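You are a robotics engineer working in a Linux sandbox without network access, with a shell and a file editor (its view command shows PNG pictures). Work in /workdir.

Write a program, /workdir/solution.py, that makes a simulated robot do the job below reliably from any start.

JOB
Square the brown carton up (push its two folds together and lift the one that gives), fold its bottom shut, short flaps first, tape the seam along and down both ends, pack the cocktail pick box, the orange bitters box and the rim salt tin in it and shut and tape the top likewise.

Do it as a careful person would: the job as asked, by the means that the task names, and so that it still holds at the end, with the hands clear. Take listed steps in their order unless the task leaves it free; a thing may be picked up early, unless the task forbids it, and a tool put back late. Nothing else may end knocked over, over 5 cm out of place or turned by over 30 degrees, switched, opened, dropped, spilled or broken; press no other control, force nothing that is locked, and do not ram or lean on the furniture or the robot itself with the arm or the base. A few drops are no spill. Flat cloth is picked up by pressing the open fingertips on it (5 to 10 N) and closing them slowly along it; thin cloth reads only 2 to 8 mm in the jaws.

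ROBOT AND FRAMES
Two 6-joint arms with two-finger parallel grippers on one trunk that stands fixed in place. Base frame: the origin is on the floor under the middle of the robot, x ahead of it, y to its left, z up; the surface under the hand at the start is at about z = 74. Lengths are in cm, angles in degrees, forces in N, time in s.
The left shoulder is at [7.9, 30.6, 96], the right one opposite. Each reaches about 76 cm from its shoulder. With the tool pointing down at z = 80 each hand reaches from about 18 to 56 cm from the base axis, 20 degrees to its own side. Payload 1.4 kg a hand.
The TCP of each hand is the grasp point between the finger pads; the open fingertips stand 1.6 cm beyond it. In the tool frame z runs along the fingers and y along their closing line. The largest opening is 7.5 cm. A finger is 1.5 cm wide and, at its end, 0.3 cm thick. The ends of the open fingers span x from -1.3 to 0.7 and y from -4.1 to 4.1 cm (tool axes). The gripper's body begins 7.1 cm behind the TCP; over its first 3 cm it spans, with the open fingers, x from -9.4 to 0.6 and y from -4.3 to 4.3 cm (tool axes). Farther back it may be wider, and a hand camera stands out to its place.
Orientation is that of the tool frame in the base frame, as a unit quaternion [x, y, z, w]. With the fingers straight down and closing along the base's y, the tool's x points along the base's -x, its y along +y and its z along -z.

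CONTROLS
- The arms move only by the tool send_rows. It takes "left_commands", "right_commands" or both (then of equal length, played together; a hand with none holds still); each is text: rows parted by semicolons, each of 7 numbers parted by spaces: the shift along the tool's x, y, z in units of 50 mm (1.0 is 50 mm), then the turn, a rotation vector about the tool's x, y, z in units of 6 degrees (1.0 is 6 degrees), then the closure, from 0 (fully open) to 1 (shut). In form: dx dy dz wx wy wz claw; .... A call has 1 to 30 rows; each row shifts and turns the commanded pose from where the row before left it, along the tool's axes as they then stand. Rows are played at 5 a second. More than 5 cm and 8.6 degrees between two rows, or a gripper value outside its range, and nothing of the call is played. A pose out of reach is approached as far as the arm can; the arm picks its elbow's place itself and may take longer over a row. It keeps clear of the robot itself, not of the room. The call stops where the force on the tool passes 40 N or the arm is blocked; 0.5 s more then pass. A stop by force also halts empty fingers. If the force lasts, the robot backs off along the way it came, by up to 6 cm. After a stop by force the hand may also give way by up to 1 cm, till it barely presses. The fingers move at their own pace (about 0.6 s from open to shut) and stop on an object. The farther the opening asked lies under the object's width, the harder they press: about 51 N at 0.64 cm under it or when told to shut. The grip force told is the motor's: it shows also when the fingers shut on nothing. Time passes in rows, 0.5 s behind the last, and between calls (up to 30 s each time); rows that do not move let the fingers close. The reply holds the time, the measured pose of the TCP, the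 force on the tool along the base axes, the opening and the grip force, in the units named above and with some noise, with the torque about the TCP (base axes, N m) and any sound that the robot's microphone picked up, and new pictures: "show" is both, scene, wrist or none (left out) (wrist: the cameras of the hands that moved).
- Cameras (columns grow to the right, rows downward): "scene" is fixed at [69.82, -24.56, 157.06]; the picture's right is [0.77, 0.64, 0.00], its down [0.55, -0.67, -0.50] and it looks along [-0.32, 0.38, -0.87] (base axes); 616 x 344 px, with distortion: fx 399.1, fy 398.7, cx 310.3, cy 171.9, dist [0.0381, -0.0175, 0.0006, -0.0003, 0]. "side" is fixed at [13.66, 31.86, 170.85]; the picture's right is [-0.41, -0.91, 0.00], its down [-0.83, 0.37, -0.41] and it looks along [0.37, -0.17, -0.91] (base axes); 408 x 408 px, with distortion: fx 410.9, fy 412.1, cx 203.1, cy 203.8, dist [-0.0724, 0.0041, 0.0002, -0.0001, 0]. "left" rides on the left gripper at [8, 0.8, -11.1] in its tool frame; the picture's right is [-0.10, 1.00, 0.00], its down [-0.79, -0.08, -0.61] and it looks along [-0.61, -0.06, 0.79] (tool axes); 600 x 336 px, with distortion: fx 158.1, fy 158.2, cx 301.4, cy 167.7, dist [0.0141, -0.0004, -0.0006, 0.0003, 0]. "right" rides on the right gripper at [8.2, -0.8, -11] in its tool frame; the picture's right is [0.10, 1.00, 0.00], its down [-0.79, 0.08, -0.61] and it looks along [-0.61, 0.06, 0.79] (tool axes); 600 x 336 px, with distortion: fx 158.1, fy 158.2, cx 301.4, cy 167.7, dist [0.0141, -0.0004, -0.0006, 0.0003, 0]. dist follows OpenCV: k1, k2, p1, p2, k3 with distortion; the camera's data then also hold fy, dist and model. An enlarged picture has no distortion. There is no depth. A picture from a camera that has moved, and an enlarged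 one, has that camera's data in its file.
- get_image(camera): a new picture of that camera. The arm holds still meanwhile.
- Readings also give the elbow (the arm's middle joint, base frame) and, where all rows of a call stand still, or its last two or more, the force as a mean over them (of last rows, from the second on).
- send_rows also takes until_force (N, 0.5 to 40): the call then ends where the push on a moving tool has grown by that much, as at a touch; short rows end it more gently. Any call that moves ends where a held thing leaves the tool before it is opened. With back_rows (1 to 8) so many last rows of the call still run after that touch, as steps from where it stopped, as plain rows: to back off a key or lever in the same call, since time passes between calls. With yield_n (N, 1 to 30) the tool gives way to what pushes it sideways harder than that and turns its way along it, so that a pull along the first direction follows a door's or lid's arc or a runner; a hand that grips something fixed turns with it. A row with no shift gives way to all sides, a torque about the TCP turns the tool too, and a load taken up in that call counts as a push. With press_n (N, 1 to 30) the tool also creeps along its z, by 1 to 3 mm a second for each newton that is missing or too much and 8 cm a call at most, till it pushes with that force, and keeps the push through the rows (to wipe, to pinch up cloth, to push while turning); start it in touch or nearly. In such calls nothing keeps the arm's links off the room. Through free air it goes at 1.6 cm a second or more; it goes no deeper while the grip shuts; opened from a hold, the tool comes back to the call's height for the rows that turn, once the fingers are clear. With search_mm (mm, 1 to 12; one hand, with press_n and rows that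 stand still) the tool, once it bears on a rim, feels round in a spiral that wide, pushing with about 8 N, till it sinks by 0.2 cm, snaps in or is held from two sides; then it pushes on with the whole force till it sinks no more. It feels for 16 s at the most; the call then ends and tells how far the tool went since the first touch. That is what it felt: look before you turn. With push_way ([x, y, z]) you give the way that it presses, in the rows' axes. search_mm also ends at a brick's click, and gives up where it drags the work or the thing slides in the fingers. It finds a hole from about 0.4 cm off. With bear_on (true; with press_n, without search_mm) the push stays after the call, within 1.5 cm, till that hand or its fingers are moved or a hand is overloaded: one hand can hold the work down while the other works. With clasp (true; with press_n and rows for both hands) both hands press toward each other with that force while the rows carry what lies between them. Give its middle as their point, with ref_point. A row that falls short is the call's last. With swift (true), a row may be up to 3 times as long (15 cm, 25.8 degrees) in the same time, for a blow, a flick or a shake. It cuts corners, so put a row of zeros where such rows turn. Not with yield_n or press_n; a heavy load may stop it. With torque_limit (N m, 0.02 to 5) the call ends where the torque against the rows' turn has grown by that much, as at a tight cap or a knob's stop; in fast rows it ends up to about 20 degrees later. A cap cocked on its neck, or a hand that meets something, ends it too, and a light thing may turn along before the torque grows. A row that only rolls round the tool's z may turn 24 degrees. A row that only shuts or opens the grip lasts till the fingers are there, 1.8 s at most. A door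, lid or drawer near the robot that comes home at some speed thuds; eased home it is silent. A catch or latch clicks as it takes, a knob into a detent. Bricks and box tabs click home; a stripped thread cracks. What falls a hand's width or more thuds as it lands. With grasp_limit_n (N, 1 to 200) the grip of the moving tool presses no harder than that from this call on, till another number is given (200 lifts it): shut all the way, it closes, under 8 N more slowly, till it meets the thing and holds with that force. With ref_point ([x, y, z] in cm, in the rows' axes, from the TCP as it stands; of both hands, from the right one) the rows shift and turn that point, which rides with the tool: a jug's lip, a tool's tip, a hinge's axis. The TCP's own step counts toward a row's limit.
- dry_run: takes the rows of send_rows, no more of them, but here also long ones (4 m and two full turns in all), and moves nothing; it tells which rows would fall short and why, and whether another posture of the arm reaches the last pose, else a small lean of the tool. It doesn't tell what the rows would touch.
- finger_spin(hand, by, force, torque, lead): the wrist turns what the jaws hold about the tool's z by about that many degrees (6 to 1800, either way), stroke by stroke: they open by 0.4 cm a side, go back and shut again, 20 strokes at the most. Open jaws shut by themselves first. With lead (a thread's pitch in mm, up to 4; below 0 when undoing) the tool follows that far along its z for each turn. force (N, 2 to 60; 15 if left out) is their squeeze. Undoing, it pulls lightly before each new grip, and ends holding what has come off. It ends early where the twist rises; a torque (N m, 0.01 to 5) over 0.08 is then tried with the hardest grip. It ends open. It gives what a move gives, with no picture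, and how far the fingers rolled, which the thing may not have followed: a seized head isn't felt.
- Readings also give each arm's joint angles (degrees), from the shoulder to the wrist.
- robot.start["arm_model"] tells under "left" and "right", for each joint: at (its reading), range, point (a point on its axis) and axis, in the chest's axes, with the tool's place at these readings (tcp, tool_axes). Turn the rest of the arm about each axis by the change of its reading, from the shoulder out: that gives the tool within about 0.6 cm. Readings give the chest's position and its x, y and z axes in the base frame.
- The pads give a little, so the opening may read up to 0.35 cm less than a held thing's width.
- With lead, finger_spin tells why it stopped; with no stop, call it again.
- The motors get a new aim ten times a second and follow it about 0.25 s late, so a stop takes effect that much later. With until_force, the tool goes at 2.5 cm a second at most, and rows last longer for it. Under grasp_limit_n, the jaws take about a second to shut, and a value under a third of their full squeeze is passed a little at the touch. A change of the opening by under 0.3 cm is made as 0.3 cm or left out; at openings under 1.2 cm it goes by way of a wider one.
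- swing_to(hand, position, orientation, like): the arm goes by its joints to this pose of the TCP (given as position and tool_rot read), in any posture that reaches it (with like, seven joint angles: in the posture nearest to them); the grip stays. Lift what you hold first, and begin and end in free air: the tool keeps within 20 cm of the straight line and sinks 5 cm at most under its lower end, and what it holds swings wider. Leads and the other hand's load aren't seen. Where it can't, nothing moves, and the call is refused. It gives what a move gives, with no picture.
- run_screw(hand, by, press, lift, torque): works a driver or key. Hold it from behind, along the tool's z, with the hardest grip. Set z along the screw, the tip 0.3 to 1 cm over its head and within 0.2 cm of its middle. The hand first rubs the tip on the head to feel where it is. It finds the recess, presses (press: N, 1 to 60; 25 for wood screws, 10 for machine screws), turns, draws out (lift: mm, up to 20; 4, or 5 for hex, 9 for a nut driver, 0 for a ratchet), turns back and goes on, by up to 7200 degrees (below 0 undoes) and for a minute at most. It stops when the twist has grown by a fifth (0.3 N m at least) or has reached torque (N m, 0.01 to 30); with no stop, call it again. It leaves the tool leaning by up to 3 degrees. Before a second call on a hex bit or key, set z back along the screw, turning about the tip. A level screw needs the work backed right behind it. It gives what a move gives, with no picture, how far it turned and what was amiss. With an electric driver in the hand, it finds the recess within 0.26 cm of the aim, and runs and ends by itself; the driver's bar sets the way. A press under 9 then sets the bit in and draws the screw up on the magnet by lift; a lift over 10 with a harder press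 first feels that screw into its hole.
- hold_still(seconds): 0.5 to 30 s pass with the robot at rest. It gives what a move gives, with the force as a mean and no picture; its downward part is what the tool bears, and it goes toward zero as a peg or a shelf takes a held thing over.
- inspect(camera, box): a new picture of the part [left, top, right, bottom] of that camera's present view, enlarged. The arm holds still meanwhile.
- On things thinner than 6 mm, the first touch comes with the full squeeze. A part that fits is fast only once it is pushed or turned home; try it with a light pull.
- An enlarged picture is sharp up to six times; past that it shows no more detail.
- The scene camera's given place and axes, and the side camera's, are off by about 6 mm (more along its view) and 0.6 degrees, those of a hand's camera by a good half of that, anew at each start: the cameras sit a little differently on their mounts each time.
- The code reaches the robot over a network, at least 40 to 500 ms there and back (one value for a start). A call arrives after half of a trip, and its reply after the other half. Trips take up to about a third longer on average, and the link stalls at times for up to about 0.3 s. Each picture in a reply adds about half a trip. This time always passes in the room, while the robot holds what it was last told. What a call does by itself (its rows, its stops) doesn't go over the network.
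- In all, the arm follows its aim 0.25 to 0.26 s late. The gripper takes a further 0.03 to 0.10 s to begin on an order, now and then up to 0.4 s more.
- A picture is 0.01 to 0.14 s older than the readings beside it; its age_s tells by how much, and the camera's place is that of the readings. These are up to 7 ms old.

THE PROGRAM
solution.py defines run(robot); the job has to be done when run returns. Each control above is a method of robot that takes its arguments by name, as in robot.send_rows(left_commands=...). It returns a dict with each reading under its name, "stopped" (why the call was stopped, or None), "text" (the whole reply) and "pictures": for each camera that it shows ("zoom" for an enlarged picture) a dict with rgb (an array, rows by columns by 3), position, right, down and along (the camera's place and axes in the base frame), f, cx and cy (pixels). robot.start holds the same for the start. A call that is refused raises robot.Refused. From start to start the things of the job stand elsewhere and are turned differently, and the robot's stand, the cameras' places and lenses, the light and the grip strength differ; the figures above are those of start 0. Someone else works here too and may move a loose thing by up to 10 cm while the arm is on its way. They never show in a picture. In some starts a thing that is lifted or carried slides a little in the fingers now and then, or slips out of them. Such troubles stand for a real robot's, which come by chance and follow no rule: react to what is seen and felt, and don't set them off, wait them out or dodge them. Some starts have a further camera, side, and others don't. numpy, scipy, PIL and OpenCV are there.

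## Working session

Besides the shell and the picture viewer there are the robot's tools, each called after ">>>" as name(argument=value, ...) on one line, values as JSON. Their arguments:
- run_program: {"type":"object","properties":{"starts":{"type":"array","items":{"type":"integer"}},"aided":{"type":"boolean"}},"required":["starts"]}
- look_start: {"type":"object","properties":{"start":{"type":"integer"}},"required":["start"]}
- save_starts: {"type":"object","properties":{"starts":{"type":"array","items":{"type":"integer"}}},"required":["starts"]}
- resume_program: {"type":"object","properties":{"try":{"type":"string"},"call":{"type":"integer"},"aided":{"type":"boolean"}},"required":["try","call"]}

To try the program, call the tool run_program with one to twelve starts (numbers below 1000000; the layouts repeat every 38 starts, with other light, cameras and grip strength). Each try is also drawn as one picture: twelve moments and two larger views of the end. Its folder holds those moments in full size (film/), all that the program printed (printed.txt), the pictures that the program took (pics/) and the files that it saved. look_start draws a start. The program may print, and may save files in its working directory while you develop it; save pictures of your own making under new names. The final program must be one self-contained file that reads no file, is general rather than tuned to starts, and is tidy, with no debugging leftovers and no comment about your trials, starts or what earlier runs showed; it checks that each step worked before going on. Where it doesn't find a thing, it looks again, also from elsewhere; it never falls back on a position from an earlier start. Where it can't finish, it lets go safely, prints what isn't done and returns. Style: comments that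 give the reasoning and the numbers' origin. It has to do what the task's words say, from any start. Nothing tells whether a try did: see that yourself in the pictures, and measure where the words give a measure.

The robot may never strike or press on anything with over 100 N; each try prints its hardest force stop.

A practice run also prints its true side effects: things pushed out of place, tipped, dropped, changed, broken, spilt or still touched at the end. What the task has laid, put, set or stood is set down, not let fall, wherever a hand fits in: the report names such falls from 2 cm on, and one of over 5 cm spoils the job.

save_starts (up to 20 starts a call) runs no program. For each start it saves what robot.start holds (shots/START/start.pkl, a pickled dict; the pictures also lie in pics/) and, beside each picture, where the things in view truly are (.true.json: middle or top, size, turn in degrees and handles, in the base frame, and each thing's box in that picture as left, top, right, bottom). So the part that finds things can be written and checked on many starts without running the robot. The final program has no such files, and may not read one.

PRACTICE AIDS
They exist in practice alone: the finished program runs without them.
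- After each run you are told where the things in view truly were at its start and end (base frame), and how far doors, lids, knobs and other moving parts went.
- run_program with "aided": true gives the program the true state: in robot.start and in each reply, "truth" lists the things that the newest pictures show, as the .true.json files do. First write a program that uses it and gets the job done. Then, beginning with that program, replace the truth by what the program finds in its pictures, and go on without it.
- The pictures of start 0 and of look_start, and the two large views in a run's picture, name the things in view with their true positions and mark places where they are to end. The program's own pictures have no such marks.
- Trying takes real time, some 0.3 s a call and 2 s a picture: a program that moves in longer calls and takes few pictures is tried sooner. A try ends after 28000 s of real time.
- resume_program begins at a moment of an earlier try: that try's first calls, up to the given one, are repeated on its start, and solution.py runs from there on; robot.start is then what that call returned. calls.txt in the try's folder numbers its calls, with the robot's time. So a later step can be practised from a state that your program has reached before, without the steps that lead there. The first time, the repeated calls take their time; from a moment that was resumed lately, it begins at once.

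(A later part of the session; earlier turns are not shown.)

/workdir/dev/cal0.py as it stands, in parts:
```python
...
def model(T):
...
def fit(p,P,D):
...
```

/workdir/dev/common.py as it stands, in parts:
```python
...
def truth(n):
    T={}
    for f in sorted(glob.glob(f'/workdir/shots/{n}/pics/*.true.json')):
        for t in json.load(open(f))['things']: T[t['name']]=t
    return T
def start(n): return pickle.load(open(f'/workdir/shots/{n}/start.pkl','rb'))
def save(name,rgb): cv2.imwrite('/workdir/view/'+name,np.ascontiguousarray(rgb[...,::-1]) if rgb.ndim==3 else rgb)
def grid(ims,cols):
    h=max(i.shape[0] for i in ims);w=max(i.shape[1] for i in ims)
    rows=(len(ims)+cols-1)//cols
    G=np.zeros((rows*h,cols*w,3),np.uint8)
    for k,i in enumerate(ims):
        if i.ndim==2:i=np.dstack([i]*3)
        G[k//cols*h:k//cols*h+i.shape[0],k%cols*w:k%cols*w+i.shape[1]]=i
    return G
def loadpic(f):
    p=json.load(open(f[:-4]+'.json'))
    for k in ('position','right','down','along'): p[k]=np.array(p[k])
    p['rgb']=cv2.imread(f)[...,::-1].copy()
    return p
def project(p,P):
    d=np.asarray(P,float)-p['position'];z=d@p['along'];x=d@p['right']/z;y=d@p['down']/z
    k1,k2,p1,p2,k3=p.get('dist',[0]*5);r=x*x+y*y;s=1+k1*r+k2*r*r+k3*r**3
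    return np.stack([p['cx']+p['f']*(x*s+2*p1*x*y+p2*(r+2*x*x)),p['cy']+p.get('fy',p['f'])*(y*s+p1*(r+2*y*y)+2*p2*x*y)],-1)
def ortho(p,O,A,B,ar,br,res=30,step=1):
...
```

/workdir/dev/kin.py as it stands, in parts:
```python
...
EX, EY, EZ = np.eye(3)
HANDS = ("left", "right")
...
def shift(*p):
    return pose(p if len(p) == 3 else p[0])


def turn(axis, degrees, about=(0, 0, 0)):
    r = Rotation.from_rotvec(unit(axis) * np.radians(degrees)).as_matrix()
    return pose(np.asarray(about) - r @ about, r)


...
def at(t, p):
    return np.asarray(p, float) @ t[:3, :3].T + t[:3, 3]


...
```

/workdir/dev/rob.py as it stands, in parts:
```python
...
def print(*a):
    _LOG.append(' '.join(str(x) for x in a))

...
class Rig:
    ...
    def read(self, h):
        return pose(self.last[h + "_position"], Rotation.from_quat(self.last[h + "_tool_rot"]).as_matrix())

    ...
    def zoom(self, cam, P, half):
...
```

```bash
cd /workdir/dev; cat > cal1.py <<'E'
from cal0 import *
import sys
for d in sorted(glob.glob('/workdir/runs/035*')):
    print(d);V=pickle.load(open(d+'/views.pkl','rb'))
    for v in V:
        P,D=model(v['truth'])
        p=v['p'];x,k,sd=fit(p,P,D);T=v['read'];tcp=T[:3,3];R=Rotation.from_rotvec(x[3:],degrees=True)
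        v['x']=x
        print(v['h'][0],np.int32(v['q'])[[0,1,3,4,5,6]],f'rot {x[3:]} tool {x[3:]@T[:3,:3]} tcp {x[:3]+R.apply(tcp-p["position"])-(tcp-p["position"])} n{k:.0f}')
E
python3 cal1.py
```

```text
/workdir/runs/035_start0
r [ 49  39  77  38 115  43] rot [-6.5  2.8  5.1] tool [ 2.4  2.9 -7.9] tcp [ 0.4 -1.7 -0.7] n58
r [25 44 65 49 54 31] rot [-2.7  0.3  3.5] tool [ 2.7  2.4 -2.5] tcp [ 0.6 -0.8 -0.2] n64
r [35 33 73 64 95 35] rot [-2.3  3.7  6.1] tool [ 1.2  3.8 -6.4] tcp [ 0.5 -1.7 -0.4] n96
r [ 46  22 117 -15  95   4] rot [-7.9  0.2  1.6] tool [ 2.1  5.2 -5.8] tcp [ 0.7 -0.7 -1.5] n43
l [ 45  25  82  71  90 -93] rot [2.7 2.2 5.1] tool [ 3.5  0.1 -5.1] tcp [-0.2  0.7  0.1] n66
l [  43   22   87   70   90 -117] rot [4.1 0.3 4.4] tool [ 4.   1.  -4.4] tcp [-0.6  0.9  0.4] n69
l [ 39  24 100  22 110  33] rot [-0.1  2.9  3. ] tool [-1.8  2.8 -2.6] tcp [-0.7  1.  -0.4] n50
l [14 40 72 52 49 18] rot [1.1 2.7 3.9] tool [-1.3 -0.6 -4.6] tcp [-0.9 -1.4 -0.7] n48
l [23 22 90 55 92 22] rot [-0.4  4.9  3.6] tool [-0.3  4.7 -3.8] tcp [-0.1  1.2  0.5] n80
l [ 34  13 131 -23  84  -3] rot [-0.3  5.3  2.6] tool [-0.3  3.8 -4.5] tcp [-0.5 -0.9 -1.6] n53
/workdir/runs/035_start21
r [ 59  39  61  79  89 -80] rot [ 0.4 -0.3 -1.2] tool [ 0.5 -0.   1.2] tcp [-0.3  0.4 -0.8] n69
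r [  56   31   73   75   89 -117] rot [-1.  -0.8 -0.8] tool [-0.9  0.9  0.8] tcp [-0.1  0.9 -0.6] n77
r [ 53  32  87  33 117  46] rot [ 1.6 -0.7 -1. ] tool [-0.7 -0.8  1.7] tcp [-0.7  0.3 -0.1] n61
r [27 34 82 38 54 34] rot [ 1.  -1.1 -0.8] tool [-0.9 -1.4 -0.1] tcp [ 0.2  1.7 -1.7] n51
r [39 25 86 57 95 38] rot [ 1.2 -1.4 -1.4] tool [-0.9 -1.5  1.5] tcp [-0.4  0.1 -0.7] n82
r [ 50  18 124 -20  99   6] rot [4.2 1.  1. ] tool [-2.9 -1.9  2.8] tcp [ 1.2 -0.1 -0.8] n58
l [ 51  19  90  69  89 -88] rot [ 2.  -3.6 -1.3] tool [-0.8  4.   1.3] tcp [-0.7 -0.8  0.6] n58
l [  48   15   96   68   89 -117] rot [ 0.2 -2.  -1. ] tool [-0.3  2.   1. ] tcp [0.3 0.2 0.9] n83
l [ 44  17 110  21 112  38] rot [-0.9 -0.2 -2.9] tool [ 2.5 -0.1  1.8] tcp [0.1 0.6 0.2] n55
l [15 30 89 44 49 20] rot [-0.  -0.9 -1.8] tool [0.1 0.6 1.9] tcp [ 0.2  1.2 -0.2] n63
l [ 27  14 102  51  92  25] rot [ 0.2 -2.  -0.7] tool [-0.1 -1.9  0.8] tcp [-1.   0.4  0.4] n84
l [ 39   7 140 -25  88   0] rot [ 1.4 -7.8 -1.2] tool [-2.1 -5.   5.9] tcp [-2.5 -0.1 -1.1] n28
/workdir/runs/035_start8
r [ 41  37  63  78  89 -98] rot [-0.3  1.8 -5.7] tool [-1.4 -1.2  5.7] tcp [ 0.4 -1.4 -0.2] n67
r [ 35  33  87  29 109  29] rot [ 2.2  1.5 -5.2] tool [1.1 1.5 5.5] tcp [-0.4  0.1 -0.3] n52
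r [12 56 44 68 51 16] rot [ 0.4  4.6 -4.8] tool [-0.3  0.5  6.6] tcp [-0.2 -0.5  0.4] n75
r [21 34 72 63 93 20] rot [ 1.8  1.7 -5.5] tool [-0.8  1.6  5.8] tcp [ 0.4 -0.7 -0.5] n78
r [ 29  20 120 -15  81  -5] rot [ 4.1  3.5 -3.3] tool [-0.3  0.1  6.3] tcp [-0.8 -1.3 -0.9] n62
l [ 43  47  63  42 112  37] rot [ 3.5  1.6 -2.9] tool [-1.2  1.6  4.4] tcp [ 0.1  1.4 -0.2] n60
l [30 45 53 71 95 31] rot [ 3.3  2.8 -2.5] tool [-2.9  2.8  3. ] tcp [ 1.1  1.1 -0.4] n63
l [ 40  29 106 -10  90   0] rot [ 8.4 -5.2 -1.9] tool [-4.1  1.3  9.1] tcp [-0.1 -2.6 -1.1] n22
```

```bash
cd /workdir/dev
python3 - <<'E'
from common import *
from kin import *
import glob
fs=sorted(glob.glob('/workdir/runs/016_start21/pics/*zoom.png'))+sorted(glob.glob('/workdir/runs/020_start21/pics/*zoom.png'))[-2:]
print(fs)
p=loadpic('/workdir/runs/003_start21/pics/000_side.png')
a=ortho(p,(34.8,12.3,75.1),(0,-1,0),(1,0,0),(-14,29),(-15,15),res=20)
save('p.png',grid([a]+[cv2.resize(cv2.imread(f)[...,::-1],None,fx=1.4,fy=1.4) for f in (fs[2],fs[-2],fs[-1])],2))
E
```

```text
['/workdir/runs/016_start21/pics/043_zoom.png', '/workdir/runs/016_start21/pics/048_zoom.png', '/workdir/runs/016_start21/pics/053_zoom.png', '/workdir/runs/016_start21/pics/056_zoom.png', '/workdir/runs/016_start21/pics/057_zoom.png', '/workdir/runs/020_start21/pics/116_zoom.png', '/workdir/runs/020_start21/pics/117_zoom.png']
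```

View /workdir/view/p.png

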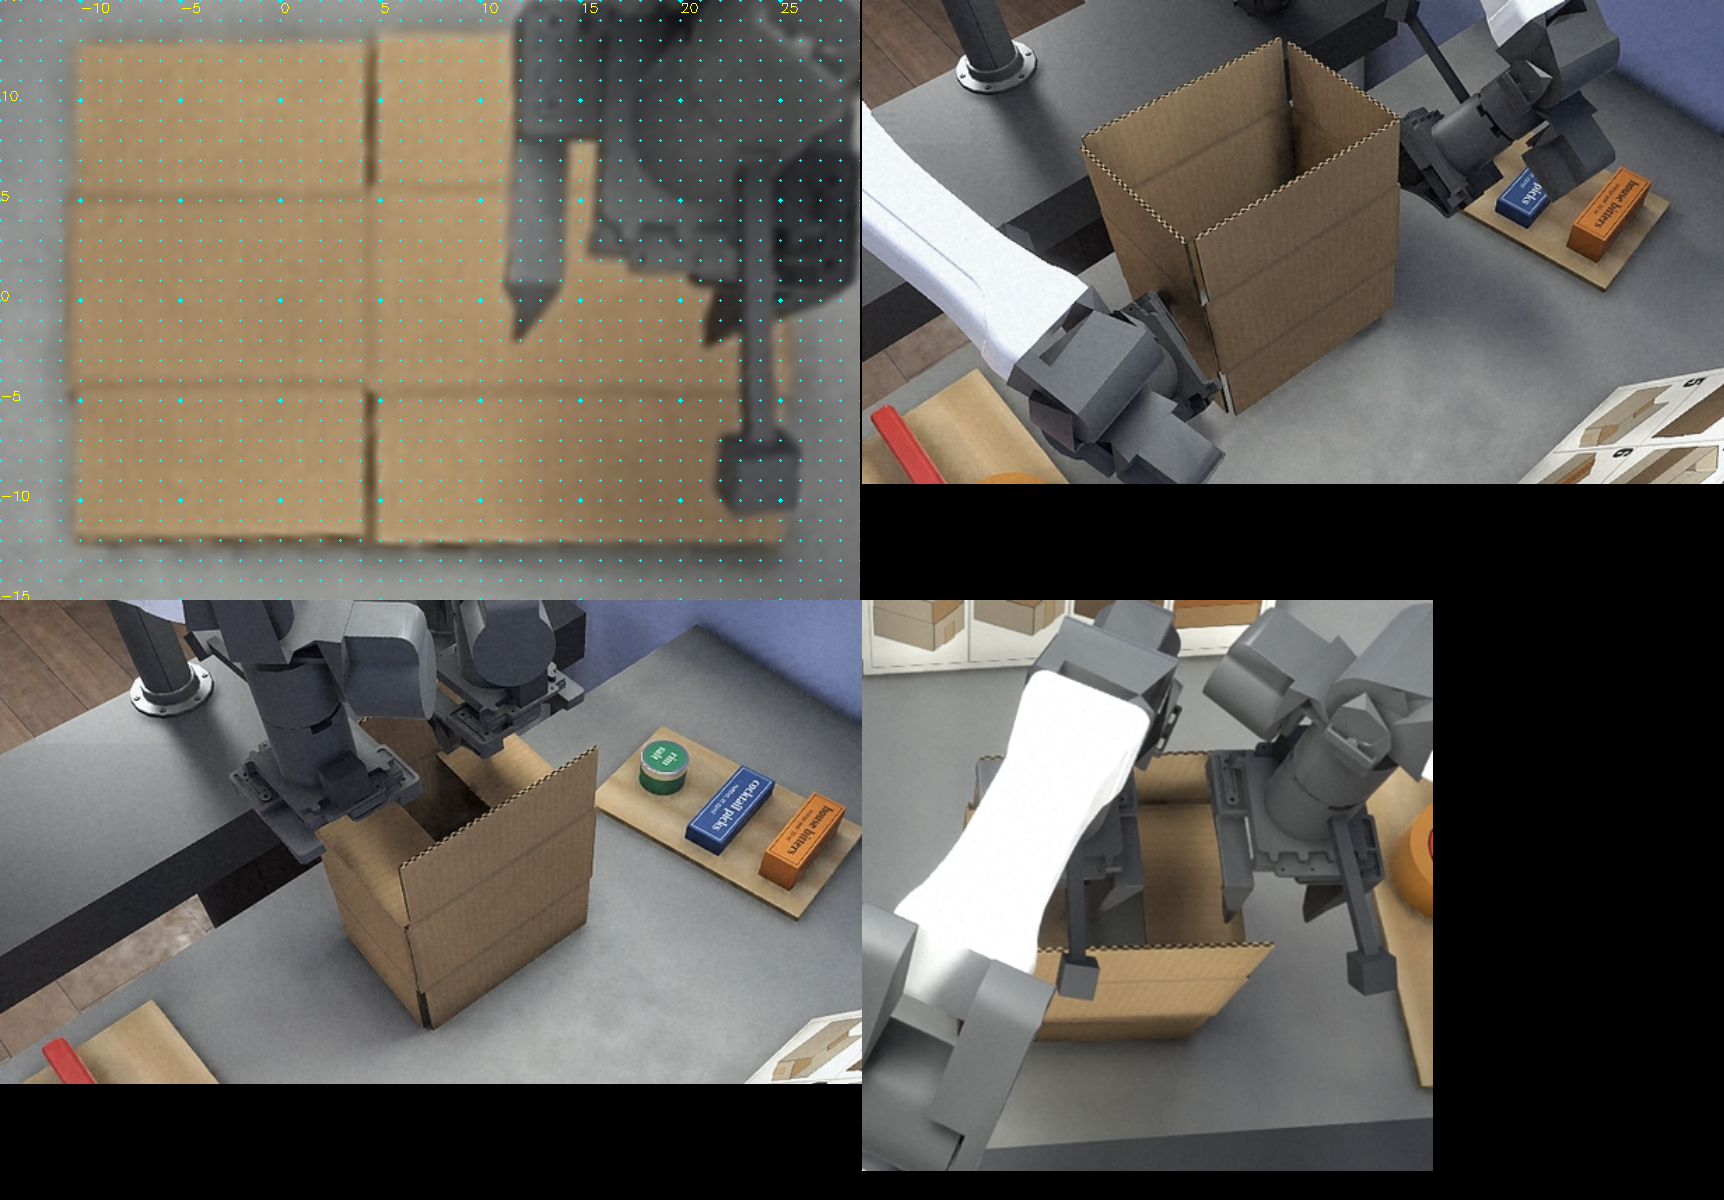

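```bash
cd /workdir/dev; cat > col.py <<'E'
from common import *
from kin import *
np.set_printoptions(precision=2,suppress=True,linewidth=200)
def chroma(f):
    f=f.astype(np.float32)+6;s=f.sum(-1)
    return np.stack([(f[...,0]-f[...,1])/s,(f[...,1]-f[...,2])/s],-1)*1.5
R={}
for n in range(40):
    s=start(n);T=truth(n)
    for c in ('scene','side'):
        p=s['pictures'][c]
        for k in ('position','right','down','along'): p[k]=np.array(p[k])
        def add(name,P):
            uv=project(p,P).round().astype(int);H,W=p['rgb'].shape[:2]
            if 2<uv[0]<W-2 and 2<uv[1]<H-2:
                px=p['rgb'][uv[1]-1:uv[1]+2,uv[0]-1:uv[0]+2].reshape(-1,3)
                R.setdefault(name,[]).append([*np.median(chroma(px),0),px.mean()])
        G=lambda k:shift(T[k]['centre'])@turn(EZ,T[k]['yaw'])
        if 'brown carton back wall' in T: add('card',T['brown carton back wall']['centre'])
        if 'brown carton' in T: add('table',at(G('brown carton'),(7,17,0)))
        if 'red tape gun' in T:
            add('red',at(G('red tape gun'),(3.3,.75,2.5)));add('tape',at(G('red tape gun'),(3.3,5.3,2.4)));add('wood',at(G('red tape gun'),(-12,5,-2.9)))
        for k,h in (('cocktail pick box',1.1),('orange bitters box',2),('rim salt tin',1.9)):
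            if k in T: add(k,at(G(k),(1 if 'tin' in k else 4.3,0,h)))
for k,v in R.items(): print(k,len(v),*np.percentile(v,[3,15,50,85,97],axis=0).T)
E
python3 col.py
```

```text
card 78 [0.   0.03 0.12 0.14 0.15] [0.   0.01 0.13 0.15 0.15] [ 48.36  92.77 129.65 161.81 178.96]
table 70 [-0.01  0.    0.02  0.04  0.05] [-0.01  0.01  0.02  0.03  0.05] [ 68.98 130.95 156.09 178.52 209.49]
tape 30 [-0.    0.01  0.23  0.31  0.45] [0.   0.01 0.19 0.25 0.27] [ 96.98 107.61 135.61 215.22 254.59]
wood 29 [-0.    0.02  0.09  0.14  0.14] [-0.01  0.01  0.12  0.14  0.15] [ 55.6   69.1  142.74 174.7  241.97]
cocktail pick box 80 [-0.12 -0.1  -0.06 -0.01  0.03] [-0.27 -0.23 -0.15 -0.06  0.02] [ 41.13  60.93  86.48 110.97 137.95]
orange bitters box 80 [0.   0.02 0.3  0.33 0.35] [-0.05  0.01  0.2   0.22  0.24] [ 38.62  57.74  89.61 114.96 198.5 ]
rim salt tin 80 [-0.29 -0.24 -0.14 -0.    0.04] [-0.01  0.02  0.08  0.13  0.15] [ 47.61  64.93  97.11 135.48 159.44]
red 28 [-0.    0.    0.48  0.58  0.61] [-0.01  0.    0.02  0.04  0.04] [ 88.45 100.1  124.54 232.63 254.69]
```

```bash
mkdir -p /workdir/src; cd /workdir/src; cat > a_geometry.py <<'E'
import itertools

import cv2
import numpy as np
from scipy.spatial.transform import Rotation

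# ---------------------------------------------------------------- geometry
# Poses are 4 x 4 matrices (or stacks of them), in cm and degrees.

EX, EY, EZ = np.eye(3)
TABLE = 74.0
LEFT, RIGHT = HANDS = ("left", "right")
OTHER = {LEFT: RIGHT, RIGHT: LEFT}


def vec(*a):
    return np.array(a, float)


def norm(v):
    return np.sqrt((np.asarray(v) ** 2).sum(-1))


def unit(v):
    return np.asarray(v) / (norm(v)[..., None] + 1e-12)


def dot(a, b):
    return (a * b).sum(-1)


def sin(d):
    return np.sin(np.radians(d))


def cos(d):
    return np.cos(np.radians(d))


def angle(y, x):
    return np.degrees(np.arctan2(y, x))


def wrap(d):
    return (d + 180) % 360 - 180


def pose(p=(0, 0, 0), r=np.eye(3)):
    t = np.zeros(np.broadcast_shapes(np.shape(p)[:-1], np.shape(r)[:-2]) + (4, 4))
    t[..., :3, :3], t[..., :3, 3], t[..., 3, 3] = r, p, 1
    return t


def shift(x, y, z):
    return pose(np.stack(np.broadcast_arrays(x, y, z), -1))


def spin(axis, degrees):
    i, j = (axis + 1) % 3, (axis + 2) % 3
    t = np.zeros(np.shape(degrees) + (4, 4))
    t[..., axis, axis] = t[..., 3, 3] = 1
    t[..., i, i] = t[..., j, j] = cos(degrees)
    t[..., j, i] = sin(degrees)
    t[..., i, j] = -t[..., j, i]
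    return t


def rx(degrees):
    return spin(0, degrees)


def ry(degrees):
    return spin(1, degrees)


def rz(degrees):
    return spin(2, degrees)


def nudge(x):
    """The pose for a shift and a rotation vector."""
    return pose(x[:3], cv2.Rodrigues(np.radians(x[3:6]))[0])


def inv(t):
    r = np.swapaxes(t[..., :3, :3], -1, -2)
    return pose(-(r @ t[..., :3, 3:])[..., 0], r)


def at(t, p):
    """Point(s) p of frame(s) t."""
    p = np.asarray(p, float)
    if p.ndim == 1:
        return t[..., :3, :3] @ p + t[..., :3, 3]
    return p @ np.swapaxes(t[..., :3, :3], -1, -2) + t[..., None, :3, 3]


def place(t):
    return t[..., :3, 3]


def heading(t, axis=0):
    return angle(t[..., 1, axis], t[..., 0, axis])


def rotvec(t):
    return Rotation.from_matrix(t[..., :3, :3]).as_rotvec(degrees=True)


def between(a, b, count):
    """count evenly spaced poses after a, the last of them b."""
    s = np.linspace(0, 1, count + 1)[1:, None]
    r = Rotation.from_rotvec(rotvec(inv(a) @ b) * s, degrees=True).as_matrix()
    return pose(place(a) + s * (place(b) - place(a)), a[:3, :3] @ r)


def choices(*ranges):
    """Every combination of the ranges' values, as one array per range."""
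    return [g.ravel() for g in np.meshgrid(*[np.array(r, float) for r in ranges], indexing="ij")]
E
cat > b_arms.py <<'E'


# ---------------------------------------------------------------- the arms
# Link lengths and ranges are those of robot.start["arm_model"]. The joints are: azimuth,
# shoulder, elbow, wrist pitch, wrist swing and roll.

MOUNT = {LEFT: vec(6, 30, 96), RIGHT: vec(6, -30, 96)}
LOW = vec(-148, -88, 25, -88, -88, -118)
HIGH = vec(148, 118, 175, 88, 88, 118)
LINKS = [(shift(0, 0, 0), 2, 1), (shift(2, 0, 0), 1, 1), (shift(0, 0, 26.4), 1, 1),
         (shift(-6, 0, 24.5), 1, 1), (shift(0, 0, 7.4), 0, -1), (shift(0, 0, 0), 2, 1)]
TOOL = shift(4.4, 0, 16.63)
TIP = vec(0, 0, 1.6)
STIFFNESS = vec(260, 260, 260, 12, 12, 10)  # N m / rad: how far the joints give under a load


def links(hand, q):
    """The frames of the six links and the tool."""
    t, frames = pose(MOUNT[hand]), []
    for i, (step, axis, sign) in enumerate(LINKS):
        t = t @ step @ spin(axis, sign * q[..., i])
        frames.append(t)
    return frames + [t @ TOOL]


def tool_pose(hand, q):
    return links(hand, q)[-1]


def joints(hand, t):
    """Closed-form inverse of tool_pose. Beyond reach, the elbow leaves its range."""
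    x, z = t[..., :3, 0], t[..., :3, 2]
    wrist = at(t, -place(TOOL)) - MOUNT[hand]
    azimuth = angle(wrist[..., 1], wrist[..., 0])
    out = np.stack([cos(azimuth), sin(azimuth), 0 * azimuth], -1)
    pitch = wrap(angle(dot(z, out), z[..., 2]) - 130) + 130
    swing = np.degrees(np.arcsin(np.clip(dot(z, np.cross(EZ, out)), -1, 1)))
    unrolled = cos(pitch)[..., None] * out - sin(pitch)[..., None] * EZ
    roll = angle(dot(np.cross(unrolled, x), z), dot(unrolled, x))
    r, h = dot(wrist, out) - 2 - 7.4 * sin(pitch), wrist[..., 2] - 7.4 * cos(pitch)
    upper, fore = 26.4, np.hypot(6, 24.5)
    c = (r * r + h * h - upper ** 2 - fore ** 2) / (2 * upper * fore)
    bend = np.degrees(np.arccos(np.clip(c, -1, 1)))
    shoulder = angle(r, h) - angle(fore * sin(bend), upper + fore * cos(bend))
    elbow = bend + angle(6, 24.5)
    return np.stack([azimuth, shoulder, elbow - 200 * np.maximum(c - 1, 0),
                     pitch - shoulder - elbow, swing, roll], -1)


def leeway(q):
    """Degrees to the nearest end of a joint's range."""
    return np.minimum(q - LOW, HIGH - q).min(-1)


def give(hand, q, loads):
    """How far the joints give when the tool exerts these (point, force) loads."""
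    torque = 0
    frames = links(hand, q)
    axes = np.stack([sign * f[..., :3, axis] for f, (_, axis, sign) in zip(frames, LINKS)], -2)
    pivots = np.stack([place(f) for f in frames[:6]], -2)
    for point, force in loads:
        arm = at(frames[-1], point)[..., None, :] - pivots
        torque = torque + dot(axes, np.cross(arm, np.asarray(force)[..., None, :])) / 100
    return np.degrees(torque / STIFFNESS)


def beads(a, b, count):
    return list(np.linspace(a, b, count))


# The arm as balls (x, y, z, radius) in the frames of its links, measured from pictures.
BALLS = {
    0: [(1, 0, -1, 4.8)],
    1: beads((0, 0, 6, 3.4), (0, 0, 21, 3.4), 5) + [(0, 0, 26.4, 4.8)],
    2: [(-4.5, 0, 3, 4.6)] + beads((-6, 0, 8, 3.3), (-6, 0, 20, 3.3), 4) + [(-6, 0, 24.5, 4.5)],
    3: [(-3.8, 0, 7, 4.0)],
    5: [(0, 0, 0, 3.6), (0, 0, 4, 3.6)],
    6: [(x, y, -8.4, 1.9) for x in (-7.8, -4.4, -1) for y in (-2.9, 0, 2.9)]
       + beads((1.5, 0, -11.5, 1), (5.5, 0, -11.5, 1), 3) + [(8.6, 0, -11.8, 2.4)],
}
# One finger; y counts from its inner face.
FINGER = np.array([(0, .15, 1.2, .45), (-.3, .3, .2, .6), (-.3, .5, -1.2, .85), (-1.7, .5, -1, .8),
                   (-.5, .9, -3, 1.1), (-3.4, 1, -2.6, 1.2), (-.9, 1.4, -5.3, 1.5),
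                   (-4.4, 1.4, -4.6, 1.6), (-6.4, 1.2, -3.9, 1.3), (-8.4, 1.2, -4.5, 1.3)])
RADII = np.array([b[3] for group in BALLS.values() for b in group] + 2 * list(FINGER[:, 3]))


def arm_balls(hand, q, width):
    """Centres of the balls that RADII belongs to."""
    frames = links(hand, q)
    finger = FINGER[:, :3] + (0, width / 2, 0)
    parts = [at(frames[i], np.array(group)[:, :3]) for i, group in BALLS.items()]
    return np.concatenate(parts + [at(frames[6], finger), at(frames[6], finger * (1, -1, 1))], -2)
E
cd ../dev; cat > lib.py <<'E'
import glob as _g
from common import truth,start,save,grid,loadpic,ortho,pickle,json,glob
for _f in sorted(_g.glob('/workdir/src/*.py')): exec(compile(open(_f).read(),_f,'exec'))
np.set_printoptions(precision=2,suppress=True,linewidth=200)
E
cat > ov.py <<'E'
from lib import *
from common import project
ims=[]
def draw(p,r,sc=1.):
    im=cv2.resize(p['rgb'],None,fx=sc,fy=sc,interpolation=cv2.INTER_CUBIC)
    im=(255*(im/255.)**.7).astype(np.uint8)
    for h in HANDS:
        q=joints(h,pose(r[h+'_position'],Rotation.from_quat(r[h+'_tool_rot']).as_matrix()))
        B=arm_balls(h,q,r[h+'_width']);uv=project(p,B)*sc;z=(B-p['position'])@p['along']
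        for c,rad in zip(uv,RADII*p['f']/z*sc): cv2.circle(im,tuple(int(v) for v in c),int(rad),(0,255,0),1)
    return im
L=pickle.load(open('/workdir/runs/020_start21/log.pkl','rb'))
r=[e['r'] for e in L if 'left_position' in e['r']][-1]
for f in ('116','117'): ims.append(draw(loadpic(f'/workdir/runs/020_start21/pics/{f}_zoom.png'),r,1.5))
for n in (0,4):
    s=start(n);p=s['pictures']['scene'];p={k:np.array(v) for k,v in p.items()};ims.append(draw(p,s,1.5))
save('p.png',grid(ims,2))
E
python3 ov.py
```

```text
(no output)
```

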